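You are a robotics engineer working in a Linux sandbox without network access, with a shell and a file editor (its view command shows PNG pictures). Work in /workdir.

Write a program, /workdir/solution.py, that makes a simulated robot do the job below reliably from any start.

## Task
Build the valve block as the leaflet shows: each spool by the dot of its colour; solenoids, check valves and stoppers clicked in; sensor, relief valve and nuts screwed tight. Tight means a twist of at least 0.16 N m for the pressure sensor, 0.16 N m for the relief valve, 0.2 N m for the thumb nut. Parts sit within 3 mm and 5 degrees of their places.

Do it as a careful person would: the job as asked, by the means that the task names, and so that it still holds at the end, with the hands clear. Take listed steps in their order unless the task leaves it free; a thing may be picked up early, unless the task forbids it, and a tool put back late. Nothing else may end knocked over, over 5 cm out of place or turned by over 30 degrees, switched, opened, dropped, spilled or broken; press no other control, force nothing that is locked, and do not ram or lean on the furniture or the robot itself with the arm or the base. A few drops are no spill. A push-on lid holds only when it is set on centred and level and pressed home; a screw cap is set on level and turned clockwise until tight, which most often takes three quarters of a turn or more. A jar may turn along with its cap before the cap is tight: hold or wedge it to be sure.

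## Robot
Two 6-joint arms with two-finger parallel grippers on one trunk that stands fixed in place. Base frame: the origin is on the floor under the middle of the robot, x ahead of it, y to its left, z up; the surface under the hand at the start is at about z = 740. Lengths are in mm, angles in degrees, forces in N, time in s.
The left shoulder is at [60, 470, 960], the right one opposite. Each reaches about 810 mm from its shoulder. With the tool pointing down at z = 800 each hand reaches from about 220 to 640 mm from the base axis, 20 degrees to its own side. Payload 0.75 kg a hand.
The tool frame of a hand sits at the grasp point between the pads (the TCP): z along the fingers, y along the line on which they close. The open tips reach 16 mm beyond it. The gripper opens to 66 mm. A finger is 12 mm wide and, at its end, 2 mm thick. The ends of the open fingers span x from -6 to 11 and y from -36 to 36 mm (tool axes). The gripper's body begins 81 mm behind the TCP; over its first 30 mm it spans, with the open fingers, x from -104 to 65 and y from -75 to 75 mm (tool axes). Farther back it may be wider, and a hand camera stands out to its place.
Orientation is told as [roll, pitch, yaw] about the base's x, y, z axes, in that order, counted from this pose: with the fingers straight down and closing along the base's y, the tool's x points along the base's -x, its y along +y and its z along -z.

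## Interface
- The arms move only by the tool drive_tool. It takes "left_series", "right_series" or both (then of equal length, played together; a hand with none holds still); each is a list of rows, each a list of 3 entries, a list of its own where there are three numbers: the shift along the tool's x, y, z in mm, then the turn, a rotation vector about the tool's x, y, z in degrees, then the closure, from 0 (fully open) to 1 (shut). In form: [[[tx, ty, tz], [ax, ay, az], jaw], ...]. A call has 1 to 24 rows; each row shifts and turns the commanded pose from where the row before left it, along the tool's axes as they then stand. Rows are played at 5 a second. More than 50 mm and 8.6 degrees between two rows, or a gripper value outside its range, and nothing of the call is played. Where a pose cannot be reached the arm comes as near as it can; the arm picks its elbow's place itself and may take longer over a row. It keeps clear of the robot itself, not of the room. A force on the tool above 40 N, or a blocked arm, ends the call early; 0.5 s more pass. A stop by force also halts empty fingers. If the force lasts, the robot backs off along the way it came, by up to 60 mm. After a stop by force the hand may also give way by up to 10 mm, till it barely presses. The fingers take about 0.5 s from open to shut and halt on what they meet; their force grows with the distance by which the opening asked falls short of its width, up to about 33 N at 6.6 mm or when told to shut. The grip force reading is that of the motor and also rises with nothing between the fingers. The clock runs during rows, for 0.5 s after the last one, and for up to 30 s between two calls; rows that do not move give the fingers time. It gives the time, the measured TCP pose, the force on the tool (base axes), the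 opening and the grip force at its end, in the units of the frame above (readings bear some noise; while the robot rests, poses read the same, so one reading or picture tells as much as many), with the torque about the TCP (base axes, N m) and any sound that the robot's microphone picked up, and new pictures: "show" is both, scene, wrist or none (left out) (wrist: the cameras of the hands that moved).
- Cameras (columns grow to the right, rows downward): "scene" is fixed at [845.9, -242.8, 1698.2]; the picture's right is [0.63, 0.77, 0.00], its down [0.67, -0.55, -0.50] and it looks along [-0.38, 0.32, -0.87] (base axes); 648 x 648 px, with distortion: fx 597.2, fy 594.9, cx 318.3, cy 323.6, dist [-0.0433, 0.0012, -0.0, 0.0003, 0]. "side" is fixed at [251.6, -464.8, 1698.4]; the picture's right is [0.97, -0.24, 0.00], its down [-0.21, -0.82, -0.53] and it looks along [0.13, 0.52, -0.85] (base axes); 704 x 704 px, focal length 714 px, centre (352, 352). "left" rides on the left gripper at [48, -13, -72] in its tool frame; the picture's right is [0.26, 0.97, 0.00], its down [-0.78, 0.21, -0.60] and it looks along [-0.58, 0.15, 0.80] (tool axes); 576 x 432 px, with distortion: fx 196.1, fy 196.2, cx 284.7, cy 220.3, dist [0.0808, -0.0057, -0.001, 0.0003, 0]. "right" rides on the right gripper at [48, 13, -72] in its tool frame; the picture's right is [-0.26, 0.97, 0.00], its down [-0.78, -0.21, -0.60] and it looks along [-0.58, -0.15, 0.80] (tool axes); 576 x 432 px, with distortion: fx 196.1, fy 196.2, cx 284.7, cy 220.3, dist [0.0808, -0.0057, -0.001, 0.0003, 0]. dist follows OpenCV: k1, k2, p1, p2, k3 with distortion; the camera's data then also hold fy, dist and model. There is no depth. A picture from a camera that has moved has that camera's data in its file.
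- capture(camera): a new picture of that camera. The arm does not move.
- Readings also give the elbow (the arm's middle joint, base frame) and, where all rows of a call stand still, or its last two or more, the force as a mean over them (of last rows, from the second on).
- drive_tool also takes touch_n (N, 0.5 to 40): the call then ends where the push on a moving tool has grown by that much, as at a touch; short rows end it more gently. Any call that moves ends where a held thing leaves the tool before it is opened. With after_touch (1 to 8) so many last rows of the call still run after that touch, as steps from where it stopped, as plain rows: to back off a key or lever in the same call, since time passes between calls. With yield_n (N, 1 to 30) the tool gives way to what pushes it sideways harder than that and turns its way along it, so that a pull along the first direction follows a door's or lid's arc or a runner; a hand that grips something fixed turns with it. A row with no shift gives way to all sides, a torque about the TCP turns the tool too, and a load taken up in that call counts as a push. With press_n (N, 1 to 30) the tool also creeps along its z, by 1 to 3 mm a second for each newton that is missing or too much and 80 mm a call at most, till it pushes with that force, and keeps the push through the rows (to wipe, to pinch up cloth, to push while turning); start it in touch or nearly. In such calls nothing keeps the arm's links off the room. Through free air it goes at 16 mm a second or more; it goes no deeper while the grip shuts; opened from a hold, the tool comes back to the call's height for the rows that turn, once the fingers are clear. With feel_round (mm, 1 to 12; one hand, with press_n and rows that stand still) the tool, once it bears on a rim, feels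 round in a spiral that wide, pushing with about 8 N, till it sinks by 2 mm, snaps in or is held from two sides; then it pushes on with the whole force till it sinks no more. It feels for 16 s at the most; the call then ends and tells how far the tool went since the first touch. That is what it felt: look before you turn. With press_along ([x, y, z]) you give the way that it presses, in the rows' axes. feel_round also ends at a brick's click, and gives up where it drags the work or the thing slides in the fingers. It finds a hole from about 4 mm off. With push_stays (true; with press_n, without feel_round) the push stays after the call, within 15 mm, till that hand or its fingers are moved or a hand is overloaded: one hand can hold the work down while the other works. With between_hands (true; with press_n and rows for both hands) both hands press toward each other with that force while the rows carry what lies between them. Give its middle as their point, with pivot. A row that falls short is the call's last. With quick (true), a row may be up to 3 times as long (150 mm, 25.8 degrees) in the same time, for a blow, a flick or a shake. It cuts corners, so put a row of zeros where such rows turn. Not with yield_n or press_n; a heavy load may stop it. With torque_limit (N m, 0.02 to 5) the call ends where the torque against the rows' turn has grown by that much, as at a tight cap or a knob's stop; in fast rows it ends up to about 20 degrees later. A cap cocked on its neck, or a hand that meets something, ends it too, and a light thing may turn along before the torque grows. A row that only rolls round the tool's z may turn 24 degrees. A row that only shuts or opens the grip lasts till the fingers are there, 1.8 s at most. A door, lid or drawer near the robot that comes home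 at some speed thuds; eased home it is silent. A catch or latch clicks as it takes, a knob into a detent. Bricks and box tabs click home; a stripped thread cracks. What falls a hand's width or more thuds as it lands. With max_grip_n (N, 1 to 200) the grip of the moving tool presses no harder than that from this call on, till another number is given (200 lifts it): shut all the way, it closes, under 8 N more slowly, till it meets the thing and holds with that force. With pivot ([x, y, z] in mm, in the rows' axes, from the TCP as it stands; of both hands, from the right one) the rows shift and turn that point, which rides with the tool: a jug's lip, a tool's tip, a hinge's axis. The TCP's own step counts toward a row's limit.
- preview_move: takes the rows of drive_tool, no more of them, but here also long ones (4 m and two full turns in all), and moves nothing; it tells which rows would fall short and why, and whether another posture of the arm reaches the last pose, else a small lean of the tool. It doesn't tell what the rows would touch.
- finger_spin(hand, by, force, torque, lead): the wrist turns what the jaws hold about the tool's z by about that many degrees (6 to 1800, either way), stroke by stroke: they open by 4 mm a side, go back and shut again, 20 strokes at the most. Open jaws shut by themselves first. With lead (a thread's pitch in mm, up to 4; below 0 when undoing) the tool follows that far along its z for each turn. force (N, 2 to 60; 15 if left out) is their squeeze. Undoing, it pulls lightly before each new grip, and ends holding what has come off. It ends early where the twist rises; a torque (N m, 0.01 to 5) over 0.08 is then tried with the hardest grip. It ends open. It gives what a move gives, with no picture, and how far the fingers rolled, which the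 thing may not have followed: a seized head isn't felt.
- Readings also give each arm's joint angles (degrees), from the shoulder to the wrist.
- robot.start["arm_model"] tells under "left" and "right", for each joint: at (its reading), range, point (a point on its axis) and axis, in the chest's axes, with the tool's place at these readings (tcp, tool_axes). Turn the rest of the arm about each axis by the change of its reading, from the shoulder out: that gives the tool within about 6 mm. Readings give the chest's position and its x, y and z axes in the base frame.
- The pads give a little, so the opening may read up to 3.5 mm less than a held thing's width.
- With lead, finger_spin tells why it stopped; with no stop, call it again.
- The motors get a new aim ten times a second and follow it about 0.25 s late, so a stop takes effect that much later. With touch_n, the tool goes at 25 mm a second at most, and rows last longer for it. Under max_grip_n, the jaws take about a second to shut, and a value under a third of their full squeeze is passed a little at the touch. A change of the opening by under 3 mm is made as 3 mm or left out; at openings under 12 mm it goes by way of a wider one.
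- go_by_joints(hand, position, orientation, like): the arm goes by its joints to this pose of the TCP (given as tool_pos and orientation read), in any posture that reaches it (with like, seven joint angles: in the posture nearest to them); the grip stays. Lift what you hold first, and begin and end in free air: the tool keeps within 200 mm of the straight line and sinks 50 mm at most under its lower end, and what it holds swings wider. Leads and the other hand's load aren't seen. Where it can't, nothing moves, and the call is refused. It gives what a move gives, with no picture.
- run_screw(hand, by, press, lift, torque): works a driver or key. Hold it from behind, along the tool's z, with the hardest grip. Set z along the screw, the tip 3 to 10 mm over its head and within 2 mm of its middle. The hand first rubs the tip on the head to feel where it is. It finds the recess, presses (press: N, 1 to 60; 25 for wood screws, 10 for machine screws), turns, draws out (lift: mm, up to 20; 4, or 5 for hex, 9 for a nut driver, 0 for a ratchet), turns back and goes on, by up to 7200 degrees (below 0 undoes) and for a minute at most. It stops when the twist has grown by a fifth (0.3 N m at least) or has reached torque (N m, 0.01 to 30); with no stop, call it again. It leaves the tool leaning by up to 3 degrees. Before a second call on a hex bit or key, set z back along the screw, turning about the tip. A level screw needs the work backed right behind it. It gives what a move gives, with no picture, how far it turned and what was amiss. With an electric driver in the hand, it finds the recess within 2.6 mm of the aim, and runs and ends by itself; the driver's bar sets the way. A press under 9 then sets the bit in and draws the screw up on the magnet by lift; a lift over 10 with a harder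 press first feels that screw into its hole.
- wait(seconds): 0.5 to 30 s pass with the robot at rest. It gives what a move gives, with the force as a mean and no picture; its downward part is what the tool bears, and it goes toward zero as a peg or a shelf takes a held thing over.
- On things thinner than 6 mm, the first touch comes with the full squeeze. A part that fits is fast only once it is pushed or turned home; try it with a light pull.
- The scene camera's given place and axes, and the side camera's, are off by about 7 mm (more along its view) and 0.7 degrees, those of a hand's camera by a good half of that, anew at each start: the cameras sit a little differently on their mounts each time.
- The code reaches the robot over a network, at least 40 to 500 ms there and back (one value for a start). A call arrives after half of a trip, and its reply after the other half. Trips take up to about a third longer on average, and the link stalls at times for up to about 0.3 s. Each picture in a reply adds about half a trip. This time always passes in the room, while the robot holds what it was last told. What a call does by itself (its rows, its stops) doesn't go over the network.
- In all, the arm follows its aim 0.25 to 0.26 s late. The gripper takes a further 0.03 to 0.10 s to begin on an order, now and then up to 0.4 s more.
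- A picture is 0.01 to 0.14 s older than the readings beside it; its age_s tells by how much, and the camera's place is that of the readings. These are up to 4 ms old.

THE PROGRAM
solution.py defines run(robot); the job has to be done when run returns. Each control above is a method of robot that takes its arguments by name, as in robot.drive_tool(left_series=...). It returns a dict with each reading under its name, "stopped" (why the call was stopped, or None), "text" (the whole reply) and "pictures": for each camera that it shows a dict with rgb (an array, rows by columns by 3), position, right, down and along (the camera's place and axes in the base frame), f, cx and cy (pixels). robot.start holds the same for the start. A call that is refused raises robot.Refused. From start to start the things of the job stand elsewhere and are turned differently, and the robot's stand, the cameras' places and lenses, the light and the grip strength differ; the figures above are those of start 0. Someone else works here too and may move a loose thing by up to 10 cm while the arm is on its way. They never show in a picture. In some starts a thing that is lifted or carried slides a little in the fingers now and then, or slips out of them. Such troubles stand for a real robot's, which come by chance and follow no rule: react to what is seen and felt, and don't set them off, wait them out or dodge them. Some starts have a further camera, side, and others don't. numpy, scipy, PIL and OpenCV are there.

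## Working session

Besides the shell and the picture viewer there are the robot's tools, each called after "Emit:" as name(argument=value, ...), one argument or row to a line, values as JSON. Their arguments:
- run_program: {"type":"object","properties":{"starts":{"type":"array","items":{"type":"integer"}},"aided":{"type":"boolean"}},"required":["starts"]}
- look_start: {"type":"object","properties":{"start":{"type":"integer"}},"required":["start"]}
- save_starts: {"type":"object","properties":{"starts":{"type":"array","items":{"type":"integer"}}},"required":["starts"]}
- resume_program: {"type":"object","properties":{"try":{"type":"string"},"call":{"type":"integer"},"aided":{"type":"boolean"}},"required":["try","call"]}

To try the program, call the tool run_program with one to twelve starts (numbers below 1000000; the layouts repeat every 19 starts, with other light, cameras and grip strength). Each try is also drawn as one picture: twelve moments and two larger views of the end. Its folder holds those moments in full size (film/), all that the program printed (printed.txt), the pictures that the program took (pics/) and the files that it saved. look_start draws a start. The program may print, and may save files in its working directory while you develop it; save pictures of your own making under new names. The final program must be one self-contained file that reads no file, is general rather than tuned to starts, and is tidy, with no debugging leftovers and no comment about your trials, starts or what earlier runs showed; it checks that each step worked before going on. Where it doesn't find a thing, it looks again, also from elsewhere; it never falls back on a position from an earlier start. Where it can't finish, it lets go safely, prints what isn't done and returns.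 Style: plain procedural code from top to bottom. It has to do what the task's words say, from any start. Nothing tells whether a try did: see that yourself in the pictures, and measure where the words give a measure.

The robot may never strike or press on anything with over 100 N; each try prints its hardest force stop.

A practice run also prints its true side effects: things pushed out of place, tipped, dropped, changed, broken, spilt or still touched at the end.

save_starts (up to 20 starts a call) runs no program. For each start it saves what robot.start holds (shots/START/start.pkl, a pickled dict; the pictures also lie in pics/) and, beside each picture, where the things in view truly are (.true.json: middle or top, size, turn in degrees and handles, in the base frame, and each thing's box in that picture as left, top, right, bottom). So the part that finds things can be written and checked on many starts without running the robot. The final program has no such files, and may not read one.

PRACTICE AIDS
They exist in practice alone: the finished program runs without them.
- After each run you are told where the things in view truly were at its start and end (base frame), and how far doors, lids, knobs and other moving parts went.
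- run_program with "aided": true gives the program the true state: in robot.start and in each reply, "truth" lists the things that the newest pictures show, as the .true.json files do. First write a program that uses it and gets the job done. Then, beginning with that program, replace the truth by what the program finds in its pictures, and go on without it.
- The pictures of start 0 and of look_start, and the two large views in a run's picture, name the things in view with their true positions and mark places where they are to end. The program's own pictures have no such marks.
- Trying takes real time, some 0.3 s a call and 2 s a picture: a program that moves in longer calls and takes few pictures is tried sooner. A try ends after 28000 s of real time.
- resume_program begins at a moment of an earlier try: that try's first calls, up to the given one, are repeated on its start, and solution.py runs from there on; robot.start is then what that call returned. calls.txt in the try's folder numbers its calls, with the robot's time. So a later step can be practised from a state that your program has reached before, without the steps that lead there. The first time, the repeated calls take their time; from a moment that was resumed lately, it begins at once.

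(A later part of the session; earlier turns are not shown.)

```bash
cd /workdir && sed -n 230,420p src/40_parts.py && cat src/50_plan.py
```

```text
    """Random search from the best of some poses of a part. Gives the part with its merit."""
    random, area = np.random.default_rng(0), template(kind)[2].mean() * 110
    turning = 150 / half_length(kind)
    for size in tuple(sizes) + (0,):
        shown, possible = match(kind, p, axis, views)
        merit = shown - 0.5 * area * oddness(kind, p, axis)
        best = np.argsort(-merit)[:3]
        if size:
            p, axis = np.repeat(p[best], 14, 0), np.repeat(axis[best], 14, 0)
            jump = random.normal(size=(2, len(p), 3)) * size * (np.arange(len(p)) % 14 > 0)[:, None]
            jump[:, 1::2, 2] = 0
            jump[1, 1::2] *= np.abs(axis[1::2, 2:]) < 0.99
            p, axis = p + jump[0] * 2.5, unit(axis + jump[1] * np.radians(turning))
    k = best[0]
    return {"kind": kind, "p": p[k], "axis": axis[k], "merit": merit[k], "share": merit[k] / max(possible[k], 0.3 * area)}


def piece_height(kind, colours):
    """How far from a part's middle its piece in some colours lies."""
    low, high, radii, own = stack(kind)
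    return np.average((low + high) / 2, weights=(high - low) * radii * np.isin(own, colours))


def guesses(kind, colours, places):
    """Poses of a part in which its piece in some colours lies at one of some places: the upright ones, and the others."""
    lying = np.vstack([-UP, ring(16), unit(ring(12) + UP * 0.7), unit(ring(10) - UP * 0.35)])
    for axes in (UP[None], lying) if kind != "strap" else (ring(72)[:36],):
        p, axes = (places[:, None] - piece_height(kind, colours) * axes).reshape(-1, 3), np.tile(axes, (len(places), 1))
        if kind == "strap":
            p, axes = (p + axes * np.arange(-60, 61, 15.0)[:, None, None]).reshape(-1, 3), np.tile(axes, (9, 1))
        likely = oddness(kind, p, axes) < 0.26
        if likely.any():
            yield p[likely], axes[likely]


def blobs(view, colours, least, most):
    """Patches of some colours that nothing explains yet: coarseness of the view there, pixel, place on the bench."""
    mask = (evidence(view)[colours].max(0) > 55) & view["free"] & (view["bench"] > 0)
    _, _, stats, middles = cv2.connectedComponentsWithStats(cv2.morphologyEx(mask.astype(np.uint8), cv2.MORPH_OPEN, np.ones((3, 3))))
    if len(stats) < 2:
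        return []
    places = on_level(view, middles[1:], TABLE_Z + 18)
    scale = np.linalg.norm(places - view["p"], axis=1) / view["f"][0]
    area = stats[1:, 4] * scale ** 2
    cut = ~in_picture(view, middles[1:], 15) | unseen(view, middles[1:, None] + ring(6)[:, :2] * 12).any(1)
    return [(scale[k] + 60 / area[k] + cut[k], middles[k + 1], places[k])
            for k in np.nonzero((area > least) & (area < most) & (scale < 2.6) & within_reach(places))[0]]


def explain(kinds, colours, view, pixel, place, views):
    """The parts that could lie behind a patch of colour, the likeliest first."""
    ray = rays(view, pixel)
    places = view["p"] + ray * ((TABLE_Z + np.arange(4, 100, 4.0) - view["p"][2]) / min(ray[2], -0.05))[:, None]
    near = [view] + [other for other in best_views(views, place, 3) if other is not view][:2]
    first = [climb(kind, p, axes, near, (1,)) for kind in kinds for p, axes in guesses(kind, colours, places)]
    best = max(first, key=lambda part: part["merit"], default={"share": 0})
    if best["share"] < 0.03:
        return []
    anchor = best["p"] + best["axis"] * piece_height(best["kind"], colours)
    near, places = best_views(views, anchor, 4) or [view], anchor + np.vstack([0 * UP, np.eye(3) * 5, np.eye(3) * -5])
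    second = [best] + [climb(kind, p, axes, near, (1,)) for kind in kinds for p, axes in guesses(kind, colours, places)]
    top = max(part["merit"] for part in second)
    found = [{**climb(part["kind"], part["p"][None], part["axis"][None], near, (1.5, 1, 0.6, 0.3)), "views": near}
             for part in second if part["merit"] > 0.5 * top]
    return sorted(found, key=lambda part: -part["merit"])


def find_parts(views, known, wanted, doubtful=(), centre=np.zeros(3), reach=np.inf):
    """Finds further parts of the wanted kinds (so many of each) among the unexplained patches near a place."""
    wanted, found, doubtful = dict(wanted), [], list(doubtful)
    for view in views:
        free_pixels(view, known)

    def accept(part):
        wanted[part["kind"]] -= 1
        found.append(part)
        for view in views:
            if in_picture(view, project(view, part["p"]), -150):
                view["free"] &= part_pixels(view, part) == 0
        for other in doubtful:
            if np.linalg.norm(other["p"] - part["p"]) < half_length(part["kind"]) + 80:
                other.update(climb(other["kind"], other["p"][None], other["axis"][None], other["views"], ()))

    for names, least, most in ((("blue",), 900, 1e5), (("orange",), 50, 900), (("blue",), 50, 2000), (("plum", "red"), 50, 1200),
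                               (("yellow", "brass"), 50, 1500), (("black",), 170, 2500)):
        colours, tried = [CLASSES.index(name) for name in names], []
        kinds = [kind for kind in wanted if np.isin(stack(kind)[3], colours).any() and (kind == "strap") == (least > 500)]
        if not any(wanted[kind] > 0 for kind in kinds):
            continue
        seeds = [(view,) + blob for view in views for blob in blobs(view, colours, least, most)
                 if np.linalg.norm(blob[2][:2] - centre[:2]) < reach]
        for view, _, pixel, place in sorted(seeds, key=lambda seed: seed[1]):
            open_kinds = [kind for kind in kinds if wanted[kind] > 0]
            ray = rays(view, pixel)
            again = sum(np.linalg.norm(cross(spot - view["p"], ray)) < 14 for spot in tried)
            if not open_kinds or not view["free"].take(pixel_index(view, pixel)) or again > 1:
                continue
            options = explain(open_kinds, colours, view, pixel, place, views)
            tried.append(options[0]["p"] if options else place)
            if options and options[0]["share"] > 0.45 and len(options[0]["views"]) > 1 and not any(
                    overlap(options[0], other) for other in known + found):
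                accept(options[0])
            else:
                doubtful += options
    for _ in range(len(doubtful)):
        doubtful.sort(key=lambda part: part["merit"] * max(part["share"], 0) * (len(part["views"]) > 1 or 0.6))
        part = doubtful.pop()
        if part["share"] > 0.2 and wanted[part["kind"]] > 0 and not any(overlap(part, other) for other in known + found):
            accept(part)
    return found


def overlap(one, other):
    """Whether the cores of two parts run through each other."""
    cores = [part["p"] + part["axis"] * np.linspace(-1, 1, 25)[:, None] * (half_length(part["kind"]) - 6) for part in (one, other)]
    return np.linalg.norm(cores[0][:, None] - cores[1], axis=2).min() < (16 if "strap" in (one["kind"], other["kind"]) else 8)


def found_edges(part, view, reach):
    """The edges of a part that a view shows: point, pixel found, normal and weight."""
    points, uv, normal, inner, outer = part_edges(part, view)
    offsets = np.arange(-reach - 2, reach + 2.01, 0.5)
    line = uv[:, None] + normal[:, None] * offsets[:, None]
    index, strength = pixel_index(view, line), evidence(view).reshape(len(CLASSES), -1)
    inside = (strength[inner[:, None], index] - strength[outer[:, None], index] * (outer > 0)[:, None]) / 100.0
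    step = ndimage.convolve1d(inside, [-1, -1, -1, -1, 0, 1, 1, 1, 1], axis=1)[:, 4:-4] / 4
    colour = np.sqrt(sample(view["rgb"], line).astype(np.float32))
    slope = np.linalg.norm(ndimage.gaussian_filter1d(colour, 1.2, axis=1, order=1), axis=2)[:, 4:-4]
    value = slope * np.clip(step, 0, 1) * view["free"].ravel()[index][:, 4:-4]
    k = np.clip(value.argmax(1), 1, value.shape[1] - 2)
    a, b, c = (value[np.arange(len(k)), k + d] for d in (-1, 0, 1))
    offset = offsets[k + 4] + np.clip(0.25 * (a - c) / np.minimum(a - 2 * b + c, -1e-6), -0.5, 0.5)
    free = np.take_along_axis(view["free"].ravel()[index], k[:, None] + [1, 4, 7], 1).all(1)
    good = ((b >= np.maximum(a, c)) & (b > 0.05) & free & (points[:, 2] > height_at(STATE["heights"], points) - 0.5)
            & before_fixtures(view, points, index[:, len(offsets) // 2]))
    return points[good], (uv + normal * offset[:, None])[good], normal[good], np.minimum(b[good] / 0.3, 1)


def fit_part(part, views, reaches, prior):
    """Moves a part onto its edges in the views. The prior gives further misses for trial places and axes."""
    p, axis, steps = part["p"], part["axis"], np.vstack([np.zeros(5), np.eye(5) * 0.01])
    for reach in reaches:
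        scales = [np.linalg.norm(view["p"] - p) / view["f"][0] for view in views]
        edges = [found_edges({**part, "p": p, "axis": axis}, view, np.ceil(max(reach / scale, 1.5)))
                 for view, scale in zip(views, scales)]
        across, x = np.array(square_to(axis)), np.zeros(5)
        for _ in range(3):
            tried = x + steps
            turns = turn(tried[:, 3:] @ across)
            misses = [prior(p + tried[:, :3], turns @ axis)]
            weights = [np.ones(misses[0].shape[1])]
            for view, scale, (points, found, normal, weight) in zip(views, scales, edges):
                moved = p + tried[:, None, :3] + (points - p) @ back(turns)
                misses.append(((project(view, moved) - found) * normal).sum(2) * scale)
                weights.append(weight / (1 + (misses[-1][0] / max(0.25 * reach, 0.5 * scale)) ** 2)
                               * 25 / max(weight.sum(), 25) / (0.2 + 0.6 * scale) ** 2)
            miss, weight = np.hstack(misses), np.concatenate(weights)
            slope = (miss[1:] - miss[0]).T / 0.01
            information = slope.T @ (slope * weight[:, None]) + np.diag([0.02] * 3 + [0.004] * 2)
            x = x - np.linalg.solve(information, slope.T @ (weight * miss[0]))
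        p, axis = p + x[:3], turn(x[3:] @ across) @ axis
    return {**part, "p": p, "axis": axis}


def refine(part, views):
    """The exact pose of a resting part. One that nearly stands or lies level is taken to do so."""
    kind = part["kind"]

    def resting(weight, level):
        def prior(p, axis):
            tilt = np.degrees(axis[:, :2] if abs(axis[0, 2]) > 0.7 else axis[:, 2:])
            gap = gap_below(kind, p[:1], axis[:1]) + p[:, 2] - p[0, 2]
            return np.column_stack([tilt * level, gap * weight * (abs(gap[0]) < 5)])
        return prior

    part = fit_part(part, views, (4, 2.5, 1.5), resting(0.4, 0.03))
    tilt = angle_between(part["axis"], UP)
    if min(tilt, abs(tilt - 90), 180 - tilt) < min(110 / half_length(kind), 8):
        part = fit_part(part, views, (1.5,), resting(4.0, 2.0))
    return rated(part, views)


def rated(part, views):
    """A part with the share of it that looks right in some views, and how much of it they could show."""
    shown, possible = match(part["kind"], part["p"][None], part["axis"][None], views)
    return {**part, "share": shown[0] / max(possible[0], 1.0), "seen": possible[0] / (template(part["kind"])[2].mean() * 110)}




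# ---------------------------------------------------------------- planning the grasps

CRAMPED = np.array([np.inf, 8.0, 4.5, 2.2, 0.8, 0.0, 0.0, 0.0])
HOVER = 45.0
REGRASP_COST = 9.0


def thickness_between(kind, p, axis):
    """The width at which the fingers meet a part that lies in their middle plane."""
    if kind == "strap":
        return 2 * stack(kind)[2][0]
    face = np.array([(x, 0, z) for z in np.arange(15, -40, -2.0)
                     for x in np.linspace(*(np.interp(z, FINGER[:, 0], FINGER[:, k]) for k in (1, 2)), 9)]) - p
    low, high, radii, _ = stack(kind)
    along = (face @ axis)[:, None]
    room = (radii ** 2 - (face ** 2).sum(1, keepdims=True) + along ** 2) * (along > low) * (along < high)
    return 2 * np.sqrt(max(room.max(), 0))


def grasps(kind):
    """The ways to hold a part, in the tool frame. The usual ones grip it where it can be fitted from."""
    key = ("grasps", kind)
    if key not in STATE:
        rows, (depth, *heights) = [], GRIPS[kind]
        for height in heights:
            for less, play in ((0, 9.0), (3 * (depth < 9), 6.5), (12 - depth, 6.5)):
                for axis in about(1, -np.arange(-180, 180, 7.5)) @ -UP:
                    p = np.array([3.5, 0, depth + less]) - (height - half_length(kind)) * axis
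                    width, usual = thickness_between(kind, p, axis), (height == heights[0] or kind == "strap") and depth + less < 12
                    cost = 0.3 * less + (play < 9) + 2 * (height != heights[0]) + 3 * (depth + less >= 12)
                    rows.append((p, axis, [0, 1, 0], depth + less, width, width + play, cost, usual))
        length = 2 * half_length(kind)
        for side, lean, depth, x in product((1, -1) if length < 60 else (), (0, 10, -10), (7, 9.5, 11.5), (0, 2, 3.5, 5, 7)):
            cost = 4 + abs(x - 3.5) + 3 * (depth > 10) + abs(lean) / 5
            rows.append(([x, 0, depth], about(0, lean)[:, 1] * side, [1, 0, 0], depth, length, length + 8 + abs(lean) / 10, cost, False))
        STATE[key] = dict(zip(("p", "axis", "across", "depth", "width", "opening", "cost", "usual"), map(np.array, zip(*rows))))
    return STATE[key]


def grasp(kind, index):
    return {"kind": kind, "index": index, **{name: column[index] for name, column in grasps(kind).items()}}


def tool_for(held, p, axis, line):
    """The tool pose that puts a held part at a place and along an axis, with the grasp's cross line along a given line."""
    line = unit(line - axis * (line * axis).sum(-1, keepdims=True))
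    axes = (np.stack([axis + 0 * line, line, cross(axis + 0 * line, line)], -1)
            @ np.stack([held["axis"], held["across"], cross(held["axis"], held["across"])], -2))
    return p - apply(axes, held["p"]), axes


def way_in(axes):
    """The steepest line along which the open fingers pass by what lies between them."""
    return unit(UP - axes[..., 1] * axes[..., 2:, 1])


def cross_lines(kind, axis, exact):
    """The lines square to a part's axis along which it may be gripped."""
    rolls = np.arange(0, 360, 7.5 if exact else 20)
    if abs(axis[2]) < 0.7:
        rolls = np.add.outer([0.0, 180.0], np.arange(-50, 51, 10) if exact else [-20, 0, 20]).ravel()
    rolls = np.radians([0, 180] if kind == "strap" else rolls)
    u, v = square_to(axis)
    return np.outer(np.cos(rolls), u) + np.outer(np.sin(rolls), v)


def tool_cost(hand, p, axes, rise, opening, maps, floor):
    """How awkward tool poses are that are reached from above: infinite where they can't be had."""
    q = posture(hand, p, axes)
    good = np.nonzero(slack(hand, q) > 0)[0]
    room = np.full(len(q), -1.0)
    room[good] = np.minimum(slack(hand, q[good]), slack(hand, posture(hand, p[good] + way_in(axes[good]) * rise, axes[good])))
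    cost = np.where(room > 0, np.maximum(14 - room, 0) / 5 + np.maximum(25 - q[:, 4], 0) / 8 + np.abs(q[:, 3]) / 70 + np.abs(q[:, 5]) / 250
                    + (angle_between(axes[:, :, 2], -UP) / 35) ** 2 + np.abs(axes[:, 2, 1]) * 6, np.inf)
    good = np.nonzero(room > 0)[0]
    if maps is not None and len(good):
        fingers = (finger_points(0) + opening[good, None, None, None] * np.array([[[0, 0.5, 0]], [[0, -0.5, 0]]])).reshape(len(good), -1, 3)
        fingers = (p[good, None] + fingers @ back(axes[good])).astype(np.float32)
        free = (fingers[..., 2] > height_at(maps[..., 0], fingers) - 0.8).all(1)
        cost[good[~free]], good, fingers = np.inf, good[free], fingers[free]
        if len(good):
            fingers[..., 2] = np.maximum(fingers[..., 2], floor + 9.5)
            body = arm_clearance(hand, maps, q[good], np.zeros((0, 3)))
            margin = np.minimum(np.maximum(clearance(maps, fingers), 0), np.where(body < 8, body * 0.6, body))
            cost[good] += CRAMPED[np.searchsorted(MARGINS, margin, side="right")]
    return cost


def loosened(held, axis, slip):
    """Grasps in which the closing fingers are to swing a part round by some degrees and to shift it by some mm, and its axis then."""
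    swing, shift = slip
    return ({**held, "p": held["p"] + [0, shift, 0], "opening": held["opening"] + 0.7 * abs(swing) + 2 * abs(shift)},
            about(2, swing) @ axis)


def floor_under(p):
    return height_at(STATE["heights"], p + ring(4) * 4).min()


def grasp_costs(kind, places, axis, wanted, maps=None, rise=HOVER, slip=(0, 0), path=False):
    """For a part at some places, or along a path of them: the cost of each wanted grasp by each hand, and its cross line."""
    table, axis = loosened(grasps(kind), axis, slip)
    lines, wanted = cross_lines(kind, axis, maps is not None), wanted & (table["opening"] <= FULL_OPENING)
    shift, axes = tool_for({name: table[name][:, None] for name in ("p", "axis", "across")}, np.zeros(3), axis, lines[None])
    kept = np.nonzero((axes[..., 2, 2] < -0.5) & (np.abs(axes[..., 2, 1]) < 0.6) & wanted[:, None])
    p, axes = (places[:, None] + shift[kept]).reshape(-1, 3), np.tile(axes[kept], (len(places), 1, 1))
    opening = np.tile(table["opening"][kept[0]], len(places))
    costs = np.full((len(places), 2) + shift.shape[:2], np.inf, np.float32)
    floor = floor_under(places[0])
    for k, hand in enumerate(SIDE):
        costs[:, k][:, kept[0], kept[1]] = tool_cost(hand, p, axes, rise, opening, maps, floor).reshape(len(places), -1)
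    costs = costs.max(0) if path else costs
    return costs.min(-1) + table["cost"] / 2, lines[costs.argmin(-1)]


def pick_costs(part, maps, freedom):
    """For each hand and grasp: the cost of taking a part up, the cross line, and the slip as the fingers close."""
    kind, table = part["kind"], grasps(part["kind"])
    slips = [(0, 0)]
    if freedom > 2 and kind != "strap":
        slips += [(0, 7), (0, -7), (0, 14), (0, -14), (0, 21), (0, -21)]
        if abs(part["axis"][2]) < 0.3:
            slips += [(swing * a, shift * b) for swing, shift in ((15, 0), (30, 0), (43, 0), (15, 9), (30, 4)) for a in (1, -1) for b in (1, -1)]
    slips = np.array(list(dict.fromkeys(slips)))
    middle = (np.abs(((table["p"] - [3.5, 0, 9]) * table["axis"]).sum(1)) < 14) & (table["axis"][:, 1] == 0)
    costs, lines = (np.concatenate(column) for column in zip(*(
        grasp_costs(kind, part["p"][None], part["axis"], (table["usual"] | (freedom > 1)) & (middle | (slip[0] == 0)), maps, slip=slip)
        for slip in slips)))
    costs = costs + (np.abs(slips) @ [0.11, 0.25] + 2 * slips.any(1))[:, None, None]
    best = costs.argmin(0)
    return costs.min(0) + part.get("failed", 0), np.take_along_axis(lines, best[None, ..., None], 0)[0], slips[best]


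def seat(kind, x, y):
    """A part as it is to sit in the block."""
    half = STRAP_THICKNESS / 2 if kind == "strap" else half_length(kind)
    axis = about(2, STATE["fixture"]["block"][3])[:, 1] if kind == "strap" else UP
    return {"kind": kind, "p": on_fixture("block", [x, y, FITS[kind][2] + half]), "axis": axis}


def raised_to(seat, height):
    """The middle of a part that stands over its seat with its lower end at some height over the block's top."""
    return seat["p"] + UP * (height - FITS[seat["kind"]][2])


def seat_costs(seat, maps):
    kind, (meets, let_go, _) = seat["kind"], FITS[seat["kind"]]
    costs, lines = grasp_costs(kind, raised_to(seat, let_go)[None], seat["axis"], grasps(kind)["usual"], maps, max(meets, 0) - let_go + 28)
    return costs[0] + STATE["failed"].get(kind, 0), lines[0]


def blame(hand, held):
    """Further costs for a grasp that failed and for those like it."""
    alike = angle_between(grasps(held["kind"])["axis"], held["axis"]) < 20
    return 1 + 3.0 * np.outer([other == hand for other in SIDE], alike)


def free_places(kind, maps, near):
    """Places on the mat with room for a part and the fingers, the nearest to a point first."""
    low, high = STATE["bench"]
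    xs, ys = np.arange(low[0] + 55, STATE["fixture"]["block"][0] + 60, 14), np.arange(low[1] + 55, high[1] - 55, 14)
    grid = np.stack(np.meshgrid(xs, ys, [TABLE_Z]), -1).reshape(-1, 3)
    around = np.vstack([ring(8) * 12, ring(16) * (half_length(kind) + 10)]) + UP * 9.5
    grid = grid[clearance(maps, grid[:, None] + around) >= MARGINS[-1]]
    places = np.zeros((0, 3))
    for place in grid[np.argsort(np.linalg.norm(grid[:, :2] - near[:2], axis=1))]:
        if len(places) < 40 and np.linalg.norm(places - place, axis=1).min(initial=99) > 50:
            places = np.vstack([places, place])
    return places


def stations(kind, maps, near, wanted):
    """Poses in which a part can be put down to be gripped anew, with a first guess at the costs of the grasps there."""
    places, poses, costs = free_places(kind, maps, near), [], [np.zeros((0, 2, len(wanted)))]
    for axis in [UP] * (kind != "check valve") + list(ring(12)) if len(places) else []:
        middles = places + UP * (half_length(kind) if axis[2] else stack(kind)[2].max())
        poses += [{"kind": kind, "p": p, "axis": axis} for p in middles]
        costs.append(grasp_costs(kind, middles, axis, wanted)[0] + 1.5)
    return poses, np.concatenate(costs)


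def plan_move(part, seats, freedom, to_seat=True, holder=None):
    """The next move of a part toward one of some seats. Freedom 1 allows ways over the table, 2 any grasp, 3 slips."""
    kind, maps, usual = part["kind"], obstacles(part), grasps(part["kind"])["usual"]
    if holder is None:
        source, source_lines, slips = pick_costs(part, maps, freedom)
    else:
        source, source_lines, slips = np.full((2, len(usual)), np.inf), np.zeros((2, len(usual), 3)), np.zeros((2, len(usual), 2))
        source[list(SIDE).index(holder), ARM[holder]["held"]["index"]] = 0
    ends, onward = list(seats), np.zeros(len(seats))
    costs, lines = (list(column) for column in zip(*(seat_costs(seat, maps) for seat in seats)))
    costs, wanted = np.array(costs), usual | (source.min(0) < source.min() + 4)
    if freedom and kind != "strap" and np.isfinite(source).any():
        poses, guessed = stations(kind, obstacles(), (part["p"] + seats[0]["p"]) / 2, wanted)
        ends, lines, costs = ends + poses, lines + [None] * len(poses), np.concatenate([costs, guessed])
        onward = np.append(onward, np.full(len(poses), np.inf))
    barred = np.where((np.arange(len(ends)) < len(seats))[:, None, None] & (slips.any(-1) | (not to_seat)), np.inf, 0)
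    for _ in range(40):
        rests = [onward]
        for _ in range(2):
            holding = (costs + rests[-1][:, None, None]).min(0)
            rests.append(np.minimum(onward, (costs + holding).min((1, 2)) + REGRASP_COST))
        chain, start = [], source + barred
        for rest in rests[::-1]:
            options = start + costs + rest[:, None, None]
            chain.append((options.min(),) + np.unravel_index(options.argmin(), options.shape))
            start = costs[chain[-1][1]]
            if chain[-1][1] < len(seats):
                break
        vague = [end for _, end, _, _ in chain if lines[end] is None]
        if not vague or not np.isfinite(chain[0][0]):
            break
        for end in vague:
            costs[end], lines[end] = (a[0] for a in grasp_costs(kind, ends[end]["p"][None], ends[end]["axis"], wanted, maps))
    total, end, hand, index = chain[0]
    if not np.isfinite(total) or lines[end] is None:
        return {"cost": np.inf}
    return {"cost": total, "part": part, "hand": list(SIDE)[hand], "grasp": index, "slip": slips[hand, index], "end": ends[end],
            "to seat": end < len(seats), "line": source_lines[hand, index], "end line": lines[end][hand, index]}


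def best_move(parts, seats):
    """The best move of any of some parts; more freedom is taken only where the moves without it are awkward."""
    best = {"cost": np.inf}
    for freedom, enough in enumerate((REGRASP_COST + 6, REGRASP_COST + 14, REGRASP_COST + 20, np.inf)):
        best = min([best] + [plan_move(part, seats, freedom) for part in parts], key=lambda move: move["cost"])
        if best["cost"] < enough:
            break
    return best


def push_goals(part):
    """Straight pushes after which a part could be taken up, as cost, direction and length, the best first."""
    maps, goals, lengths = obstacles(part), [], np.arange(25.0, 130, 20)
    hull = np.maximum(hull_points(part)[::3], [0, -np.inf, TABLE_Z + 5])
    for way in ring(16):
        costs = []
        for length in lengths:
            if clearance(maps, hull + way * length) >= 0 and length == lengths[len(costs)]:
                costs.append(min(pick_costs({**part, "p": part["p"] + way * length, "failed": 0}, maps, 2)[0].min(), 30))
        goals += [(np.mean(costs[max(k - 1, 0):k + 2]) + lengths[k] / 30 + 4 * abs(way @ part["axis"]), way, lengths[k])
                  for k in range(len(costs)) if costs[k] < 30]
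    return sorted(goals, key=lambda goal: goal[0])


def plan_push(part):
    """The best move in which a long part, held by its upper end, pushes a part to where it can be taken up."""
    maps, best = obstacles(part), {"cost": np.inf}
    pushers = [other for other in but(STATE["loose"], part) if 20 < half_length(other["kind"]) < 40]
    sources = [pick_costs(other, obstacles(other), 2) for other in pushers]
    axes = [UP] + [unit(UP + 0.6 * unit((shoulder - part["p"]) * [1, 1, 0])) for shoulder in STATE["shoulder"].values()]
    for gain, way, length in push_goals(part)[:30]:
        for kind, axis in product(sorted({other["kind"] for other in pushers}), axes) if gain + 6 < best["cost"] else ():
            radius, table = stack(kind)[2][0], grasps(kind)
            near = radius + 1 - ((hull_points(part) - part["p"]) @ way).min()
            path = part["p"] * [1, 1, 0] + np.outer(np.linspace(-near - 7, length - near, 5), way)
            path += UP * (TABLE_Z + 4 + radius * np.hypot(*axis[:2]))
            if clearance(maps, path[:, None] + ring(8) * radius).min() < MARGINS[1]:
                continue
            path += axis * half_length(kind)
            costs, lines = grasp_costs(kind, path, axis, ((GRIP_POINT - table["p"]) * table["axis"]).sum(1) > 4, maps, path=True)
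            for other, (source, source_lines, slips) in zip(pushers, sources):
                if other["kind"] == kind and gain + (source + costs).min() < best["cost"]:
                    at = np.unravel_index((source + costs).argmin(), costs.shape)
                    best = {"cost": gain + source[at] + costs[at], "part": other, "hand": list(SIDE)[at[0]], "grasp": at[1],
                            "slip": slips[at], "line": source_lines[at], "pushed": part, "shift": way * length,
                            "path": path[[0, -1]], "end axis": axis, "end line": lines[at]}
    return best
```

```bash
cd /workdir && cat src/55_looking.py
```

```text
# ---------------------------------------------------------------- looking with the hands

def park_posture(hand):
    return posture(hand, np.array([300.0, SIDE[hand] * 560, 1020]), tool_axes(0))


def park(hand):
    if np.abs(joints_now(hand) - park_posture(hand)).max() > 8:
        travel(hand, park_posture(hand), obstacles())


def take_turn(hand):
    """Gets the other arm out of the way."""
    for other in SIDE:
        if other != hand:
            park(other)


def hand_view(hand, reply):
    return make_view(reply["pictures"][hand], hand)


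def view_from(hand, q, maps, opening=FULL_OPENING):
    take_turn(hand)
    ARM[hand]["jaw"] = closure(opening)
    return hand_view(hand, travel(hand, q, maps, 2, "wrist"))


def lofty_maps():
    """Maps for moving about while not all parts are known."""
    return np.maximum(obstacles(), np.float32(TABLE_Z + 105))


def look_postures(hand, target, maps, distances):
    """Postures in free air from which a hand's camera sees a place ahead of the open fingers, and where the camera is then."""
    yaw, pitch, distance = (a.ravel() for a in np.meshgrid(np.arange(-180, 180, 15.0), np.arange(-50, 51, 10.0), distances))
    axes = np.concatenate([tool_axes(yaw, pitch)] + [tool_axes(yaw, pitch * 0.5) @ about(0, roll) for roll in (-25, 25)])
    eye = target - apply(axes, np.tile(distance, 3)[:, None] * (MOUNT_AXES[hand] @ unit([0, -0.5, 1])))
    q = posture(hand, eye - axes @ MOUNT_PLACE[hand], axes)
    good = np.nonzero((slack(hand, q) > 3) & (q[:, 4] > 20) & (eye[:, 2] - target[2] > 0.5 * np.tile(distance, 3)))[0]
    good = good[in_sight(STATE["heights"], target + UP * 4, eye[good])]
    if len(good):
        good = good[arm_clearance(hand, maps, q[good], finger_points(FULL_OPENING)[:, ::2]) >= MARGINS[-1]]
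    return q[good], eye[good]


def find_block():
    """Looks for the block with every camera, before and after the arms make way. Gives the fixed cameras' views."""
    views = [make_view(picture, camera) for camera, picture in STATE["robot"].start["pictures"].items()]
    for hand in SIDE:
        set_order(hand)
        steer(hand, [park_posture(hand)])
    fixed = [make_view(call("capture", camera=camera)["pictures"][camera], camera) for camera in STATE["camera error"]]
    found = [find_fixture(view, "block") for view in views + fixed]
    for hand, side in SIDE.items():
        if max(score for score, _ in found) < 0.45:
            for y in (280, 60):
                reply = steer(hand, [posture(hand, np.array([340.0, side * y, 1000]), tool_axes(0))], 2, show="wrist")
                found.append(find_fixture(hand_view(hand, reply), "block"))
            steer(hand, [park_posture(hand)])
    STATE["fixture"]["block"] = max(found, key=lambda option: option[0])[1]
    if any([sight(view, "block", 3) for view in fixed]):
        calibrate()
    STATE["heights"] = height_map()
    return fixed


def unlike_postures(hand, target, count):
    """Postures for looking at a place that differ as much as may be, the plainest first."""
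    q = look_postures(hand, target, lofty_maps(), (200, 260))[0]
    q = q[(slack(hand, q) > 6) & (np.abs(q[:, 5]) < 130) & (np.abs(q[:, 3]) < 75)]
    chosen = [q[np.abs(q[:, 3:] - [0, 80, 0]).sum(1).argmin()]] if len(q) else []
    for _ in range(count - 1 if len(q) else 0):
        chosen.append(q[np.min([np.linalg.norm((q - other) * [1, 2, 1, 1, 1, 0.5], axis=1) for other in chosen], 0).argmax()])
    return chosen


def sight_fixtures(view, degrees):
    return any([sight(view, name, degrees) for name, pose in STATE["fixture"].items() if in_picture(view, project(view, pose[:3]), 20)])


def calibrate_arm(hand, tray, views):
    """Learns an arm's errors from pictures of the block and of the tray on its side, which it adds to the views."""
    sightings = 0
    for name, count in (("block", 5), (tray, 2)):
        if name not in STATE["fixture"]:
            likely = on_fixture("block", FIXTURES[name]["likely"])
            STATE["fixture"][name] = max((find_fixture(view, name, likely) for view in views), key=lambda option: option[0])[1]
        options = unlike_postures(hand, STATE["fixture"][name][:3], count + 4)
        planned = options[:1] + sorted(options[1:count], key=lambda q: q[5])
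        for k, q in enumerate(planned + options[count:]):
            if k < count or sightings < 4:
                views.append(view_from(hand, q, lofty_maps()))
                if sight_fixtures(views[-1], 10 if sightings < 1 else 5 if sightings < 4 else 3):
                    sightings += 1
                    calibrate()
        if sightings < 3:
            raise Trouble("the block could not be made out")
        ARM[hand]["calibrated"] = True
        for view in views:
            place_view(view)
    STATE["lens"][hand] = {name: views[-1][name] for name in ("rgb", "f", "centre", "dist", "hidden")}


def bench_spots():
    """Places all over the bench where a part could be."""
    (low, high), block = STATE["bench"], STATE["fixture"]["block"]
    xs, ys = np.arange(STAND_FRONT + 20, block[0] + 290, 40), np.arange(block[1] - 560, block[1] + 561, 40)
    spots = np.stack(np.meshgrid(xs, ys, [0.0]), -1).reshape(-1, 3)
    spots[:, 2] = height_at(STATE["heights"], spots) + 12
    return spots[(spots[:, 2] < block[2] + 14) & (spots[:, :2] > low).all(1) & (spots[:, :2] < high).all(1)]


def shows(hand, p, axes, spots):
    """How well a hand's camera shows some spots from each of many poses, from 0 to 0.6."""
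    lens, way = STATE["lens"][hand], (spots - p[:, None]).astype(np.float32)
    uv, distance = pixels(lens, way @ axes.astype(np.float32)), np.linalg.norm(way, axis=2)
    good = in_picture(lens, uv, 15) & ~unseen(lens, uv) & (way[..., 2] < -0.5 * distance)
    for rise in (12, 26, 42):
        passed = spots + way * (rise / np.minimum(way[..., 2:], -1))
        good &= passed[..., 2] > height_at(STATE["heights"], passed)
    return 0.6 * good * np.clip((480 - distance) / 220, 0, 1)


def sweep(spots, count, least, views=()):
    """Takes up to so many pictures, till each spot is shown from two sides or little more is to be gained."""
    maps, options, chosen, need = lofty_maps(), {}, {hand: [] for hand in SIDE}, np.ones(len(spots))
    for view in views:
        if view["camera"] in SIDE:
            need *= 1 - shows(view["camera"], view["p"][None], view["axes"][None], spots)[0]
    for hand, side in SIDE.items():
        x, y, yaw, pitch = STATE["random"].uniform([220, -150, -180, -30], [680, 720, 180, 25], (1500, 4)).T
        q = posture(hand, np.column_stack([x, y * side, 0 * x + TABLE_Z + 165]), tool_axes(yaw, pitch))
        q = q[(slack(hand, q) > 5) & (np.abs(q[:, 5]) < 110)]
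        q = q[arm_clearance(hand, maps, q, finger_points(FULL_OPENING)[:, ::2]) >= MARGINS[-1]]
        options[hand] = q, shows(hand, *camera_pose(hand, q - ARM[hand]["error"][:6], ARM[hand]["error"]), spots)
    for _ in range(count):
        gain, k, hand = max((gains.max(), gains.argmax(), hand) for hand in SIDE for gains in [options[hand][1] @ need ** 2])
        if gain > least:
            chosen[hand].append(options[hand][0][k])
            need *= 1 - options[hand][1][k]
    fresh = []
    for hand in sorted(SIDE, key=lambda hand: -np.abs(joints_now(hand) - park_posture(hand)).max()):
        for _ in range(len(chosen[hand])):
            nearest = np.argmin([np.abs(q - joints_now(hand)).max() for q in chosen[hand]])
            fresh.append(view_from(hand, chosen[hand].pop(nearest), maps))
    return fresh


def dot_colour(views, y):
    place, redness = on_fixture("block", [DOT_X, y, 0]), 0.0
    for view in best_views(views, place, 5):
        red, _, blue = sample(view["rgb"], project(view, place + ring(6) * 2)).mean(0) * STATE["gain"][view["camera"]]
        redness += (red - blue) / (red + blue + 1)
    return "red" if redness > 0 else "blue"


def survey():
    """Calibrates the arms and finds the fixtures, the dots' colours and the parts."""
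    views = find_block()
    for hand, tray in (("left", "short tray"), ("right", "long tray")):
        calibrate_arm(hand, tray, views)
    balance_colours(views)
    find_bench(views)
    fresh = sweep(bench_spots(), 14, 2.0, views)
    for view in fresh + [view for view in views if view["camera"] not in SIDE]:
        sight_fixtures(view, 1 if view["camera"] in SIDE else 3)
    calibrate()
    views = [view for view in views + fresh if any(seen["camera"] == view["camera"] for seen in STATE["sightings"])]
    for view in views:
        place_view(view)
    balance_colours(views)
    find_bench(views)
    STATE["dots"] = {y: dot_colour(views, y) + " spool" for y in BORE_Y}
    STATE["counts"].update({kind: list(STATE["dots"].values()).count(kind) for kind in ("red spool", "blue spool")})
    add_parts(views, ["strap"])
    for strap in STATE["loose"]:
        if strap["p"][2] > TABLE_Z + 12:
            STATE["rest"] = np.append(strap["p"] - UP * STRAP_THICKNESS / 2, STATE["fixture"]["block"][3])
            STATE["heights"] = height_map()
    for view in views:
        view.pop("evidence", None)
    add_parts(views, COUNTS)


# ---------------------------------------------------------------- keeping track of the parts

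def loose_part(kind, p, axis, share=0.6):
    return {"kind": kind, "p": p, "axis": axis, "share": share, "sure": False}


def of_kind(parts, kind):
    return [part for part in parts if part["kind"] == kind]


def but(parts, *left_out):
    return [part for part in parts if not any(part is other for other in left_out)]


def still_to_fit(kind):
    return STATE["counts"][kind] - len(of_kind(STATE["fitted"], kind))


def seats_of(kind):
    return of_kind(STATE["seats"], kind)


def empty(seats):
    return but(seats, *[part["seat"] for part in STATE["fitted"]])


def lacking(kind):
    return len(of_kind(STATE["loose"], kind)) < still_to_fit(kind)


def is_loose(part):
    return any(other is part for other in STATE["loose"])


def forget(part):
    STATE["loose"] = but(STATE["loose"], part)
    STATE["last seen"][part["kind"]] = part["p"]


def hollowness(part, views):
    """From -1 to 1: how clearly the views show a stopper's upper end dark and hollow and its lower end solid."""
    total, weights, circle = 0.0, 0.3, ring(12)[:, :2] @ np.array(square_to(part["axis"]))
    for view in views:
        facing = unit(view["p"] - part["p"]) @ part["axis"]
        end = part["p"] + part["axis"] * np.sign(facing) * half_length(part["kind"])
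        uv = project(view, end + np.array([2.5 * circle, 6.5 * circle]))
        middle, rim = sample(view["rgb"], uv)[..., 0] + 10.0
        weight = np.clip(abs(facing) * 3 - 0.8, 0, 1) * view["free"].take(pixel_index(view, uv[0])).all() * view["f"][0] / np.linalg.norm(view["p"] - end)
        total += weight * np.sign(facing) * np.clip(np.log(np.percentile(rim, 70) / np.median(middle)) * 4 - 1, -1, 1)
        weights += weight
    return total / weights


def measure(part, views, others):
    """A part fitted anew to some views; a squat one is tried in all the ways in which it can rest."""
    kind, views = part["kind"], [free_pixels(view, others) for view in views]
    axes = [part["axis"]] + ([UP, -UP] + list(ring(6)) if kind in ("nut", "stopper") else [])
    options = [climb(kind, part["p"][None], axis[None], views, (2, 1.5, 1, 0.5)) for axis in axes]
    if kind == "stopper":
        options = [refine(option, views) for option in options]
        options += [rated({**option, "axis": -option["axis"]}, views) for option in options]
        new = max(options, key=lambda option: option["share"] * option["seen"] + 0.1 * hollowness(option, views)
                  + 0.025 * option["axis"] @ (part["axis"] + UP) - 0.5 * oddness(kind, option["p"][None], option["axis"][None])[0])
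    else:
        new = refine(max(options, key=lambda option: option["merit"]), views)
    if abs(new["axis"][2]) > 0.985:
        new["axis"] = UP * np.sign(new["axis"][2])
    return {**new, "views": views}


def add_parts(views, kinds, doubtful=(), centre=np.zeros(3), reach=np.inf):
    """Adds to the loose parts what some views show near a place. Of a kind that has too many, the least sure go."""
    loose, whole = STATE["loose"], np.isinf(reach)
    wanted = {kind: 0 for kind in COUNTS}
    wanted.update({kind: still_to_fit(kind) - sum(whole or part["sure"] for part in of_kind(loose, kind)) for kind in kinds})
    found = find_parts(views, loose + STATE["fitted"], wanted, doubtful, centre, reach)
    for part in found:
        new = measure(part, part["views"], but(loose + STATE["fitted"] + found, part))
        if new["seen"] > 0.25 and new["share"] > (0.2 if lacking(new["kind"]) else 0.55):
            STATE["loose"] = STATE["loose"] + [loose_part(new["kind"], new["p"], new["axis"], new["share"])]
    for kind in kinds:
        ranked = sorted(of_kind(STATE["loose"], kind), key=lambda part: -part["share"] - part["sure"] - (np.linalg.norm(part["p"] - centre) < reach))
        STATE["loose"] = but(STATE["loose"], *ranked[still_to_fit(kind):])


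def review(views, target):
    """Brings a loose part and its neighbours up to date from close views. The part is forgotten unless they show it."""
    doubtful, dropped, centre, reach = [], [], target["p"], 75.0
    for part in sorted(STATE["loose"], key=lambda part: np.linalg.norm(part["p"] - centre)):
        near = best_views(views, part["p"], 4)
        if part is not target and (np.linalg.norm(part["p"][:2] - centre[:2]) > reach or not near):
            continue
        new = measure(part, near, but(STATE["loose"] + STATE["fitted"], part)) if near else {"seen": 0.0}
        if new["seen"] > 0.25 and new["share"] > 0.4:
            if len(near) > 1 or part is target:
                part.update(p=new["p"], axis=new["axis"], share=new["share"], sure=True)
        elif new["seen"] > 0.25 or part is target:
            forget(part)
            dropped.append(part)
            doubtful += [new] * int(new["seen"] > 0.25)
    known = list(STATE["loose"])
    add_parts(views, COUNTS, doubtful, centre, reach + 90 * bool(dropped))
    for new in but(STATE["loose"], *known):
        for old in of_kind(dropped, new["kind"]):
            if np.linalg.norm(old["p"] - new["p"]) < 15 and is_loose(new) and not is_loose(old):
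                old.update(new, sure=old is target or len(best_views(views, new["p"], 2)) > 1)
                STATE["loose"] = but(STATE["loose"], new) + [old]


def look_from_aside(hand, part, eyes, next_q):
    """A picture of a part that adds the most to those from some places."""
    q, eye = look_postures(hand, part["p"], obstacles(part), (150, 190, 240))
    if not len(q):
        return []
    toward = eye - part["p"]
    cost = (sum(np.maximum(50 - angle_between(toward, other - part["p"]), 0) for other in eyes) + np.linalg.norm(toward, axis=1) / 4
            + np.abs(q - next_q).max(1) / 6 + np.abs(np.abs(angle_between(toward, part["axis"]) - 90) - 45 * (part["kind"] == "stopper")) / 3)
    return [view_from(hand, q[cost.argmin()], obstacles())]


def inspect(part):
    """Looks at a part from two sides with the hand that comes closer."""
    views = []
    for hand in sorted(list(SIDE) * 3, key=lambda hand: np.linalg.norm(STATE["shoulder"][hand] - part["p"])):
        if len(best_views(views, part["p"], 2)) < 2:
            views += look_from_aside(hand, part, [view["p"] for view in views], joints_now(hand))
    review(views, part)
    STATE["looks"] = views if is_loose(part) else []


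def search(kind):
    """Looks for a missing part round the place where it was last, also in the holes there, and then all over the bench."""
    spots, last = bench_spots(), STATE["last seen"].pop(kind, None)
    STATE["looks"] = []
    if last is not None:
        views = sweep(spots[np.linalg.norm(spots[:, :2] - last[:2], axis=1) < 150], 5, 0.7)
        for seat in empty(seats_of(kind)) if FITS[kind][1] < -20 else ():
            near = [free_pixels(view, STATE["loose"] + STATE["fitted"]) for view in best_views(views, seat["p"] + UP * 20, 4)]
            if len(near) > 1 and lacking(kind) and min(rated(seat, [view])["share"] for view in near) > 0.3:
                STATE["fitted"].append({**seat, "seat": seat, "done": True})
        add_parts(views, COUNTS, (), last, 220)
    if lacking(kind) and STATE["searches"] < 8:
        STATE["searches"] += 1
        views, unsure = sweep(spots, 20, 1.5), [part for part in STATE["loose"] if not part["sure"] and part["kind"] != "strap"]
        STATE["loose"] = but(STATE["loose"], *unsure)
        add_parts(views, COUNTS)
        for part in unsure:
            if lacking(part["kind"]) and not any(overlap(part, other) for other in STATE["loose"]):
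                STATE["loose"] = STATE["loose"] + [part]
```

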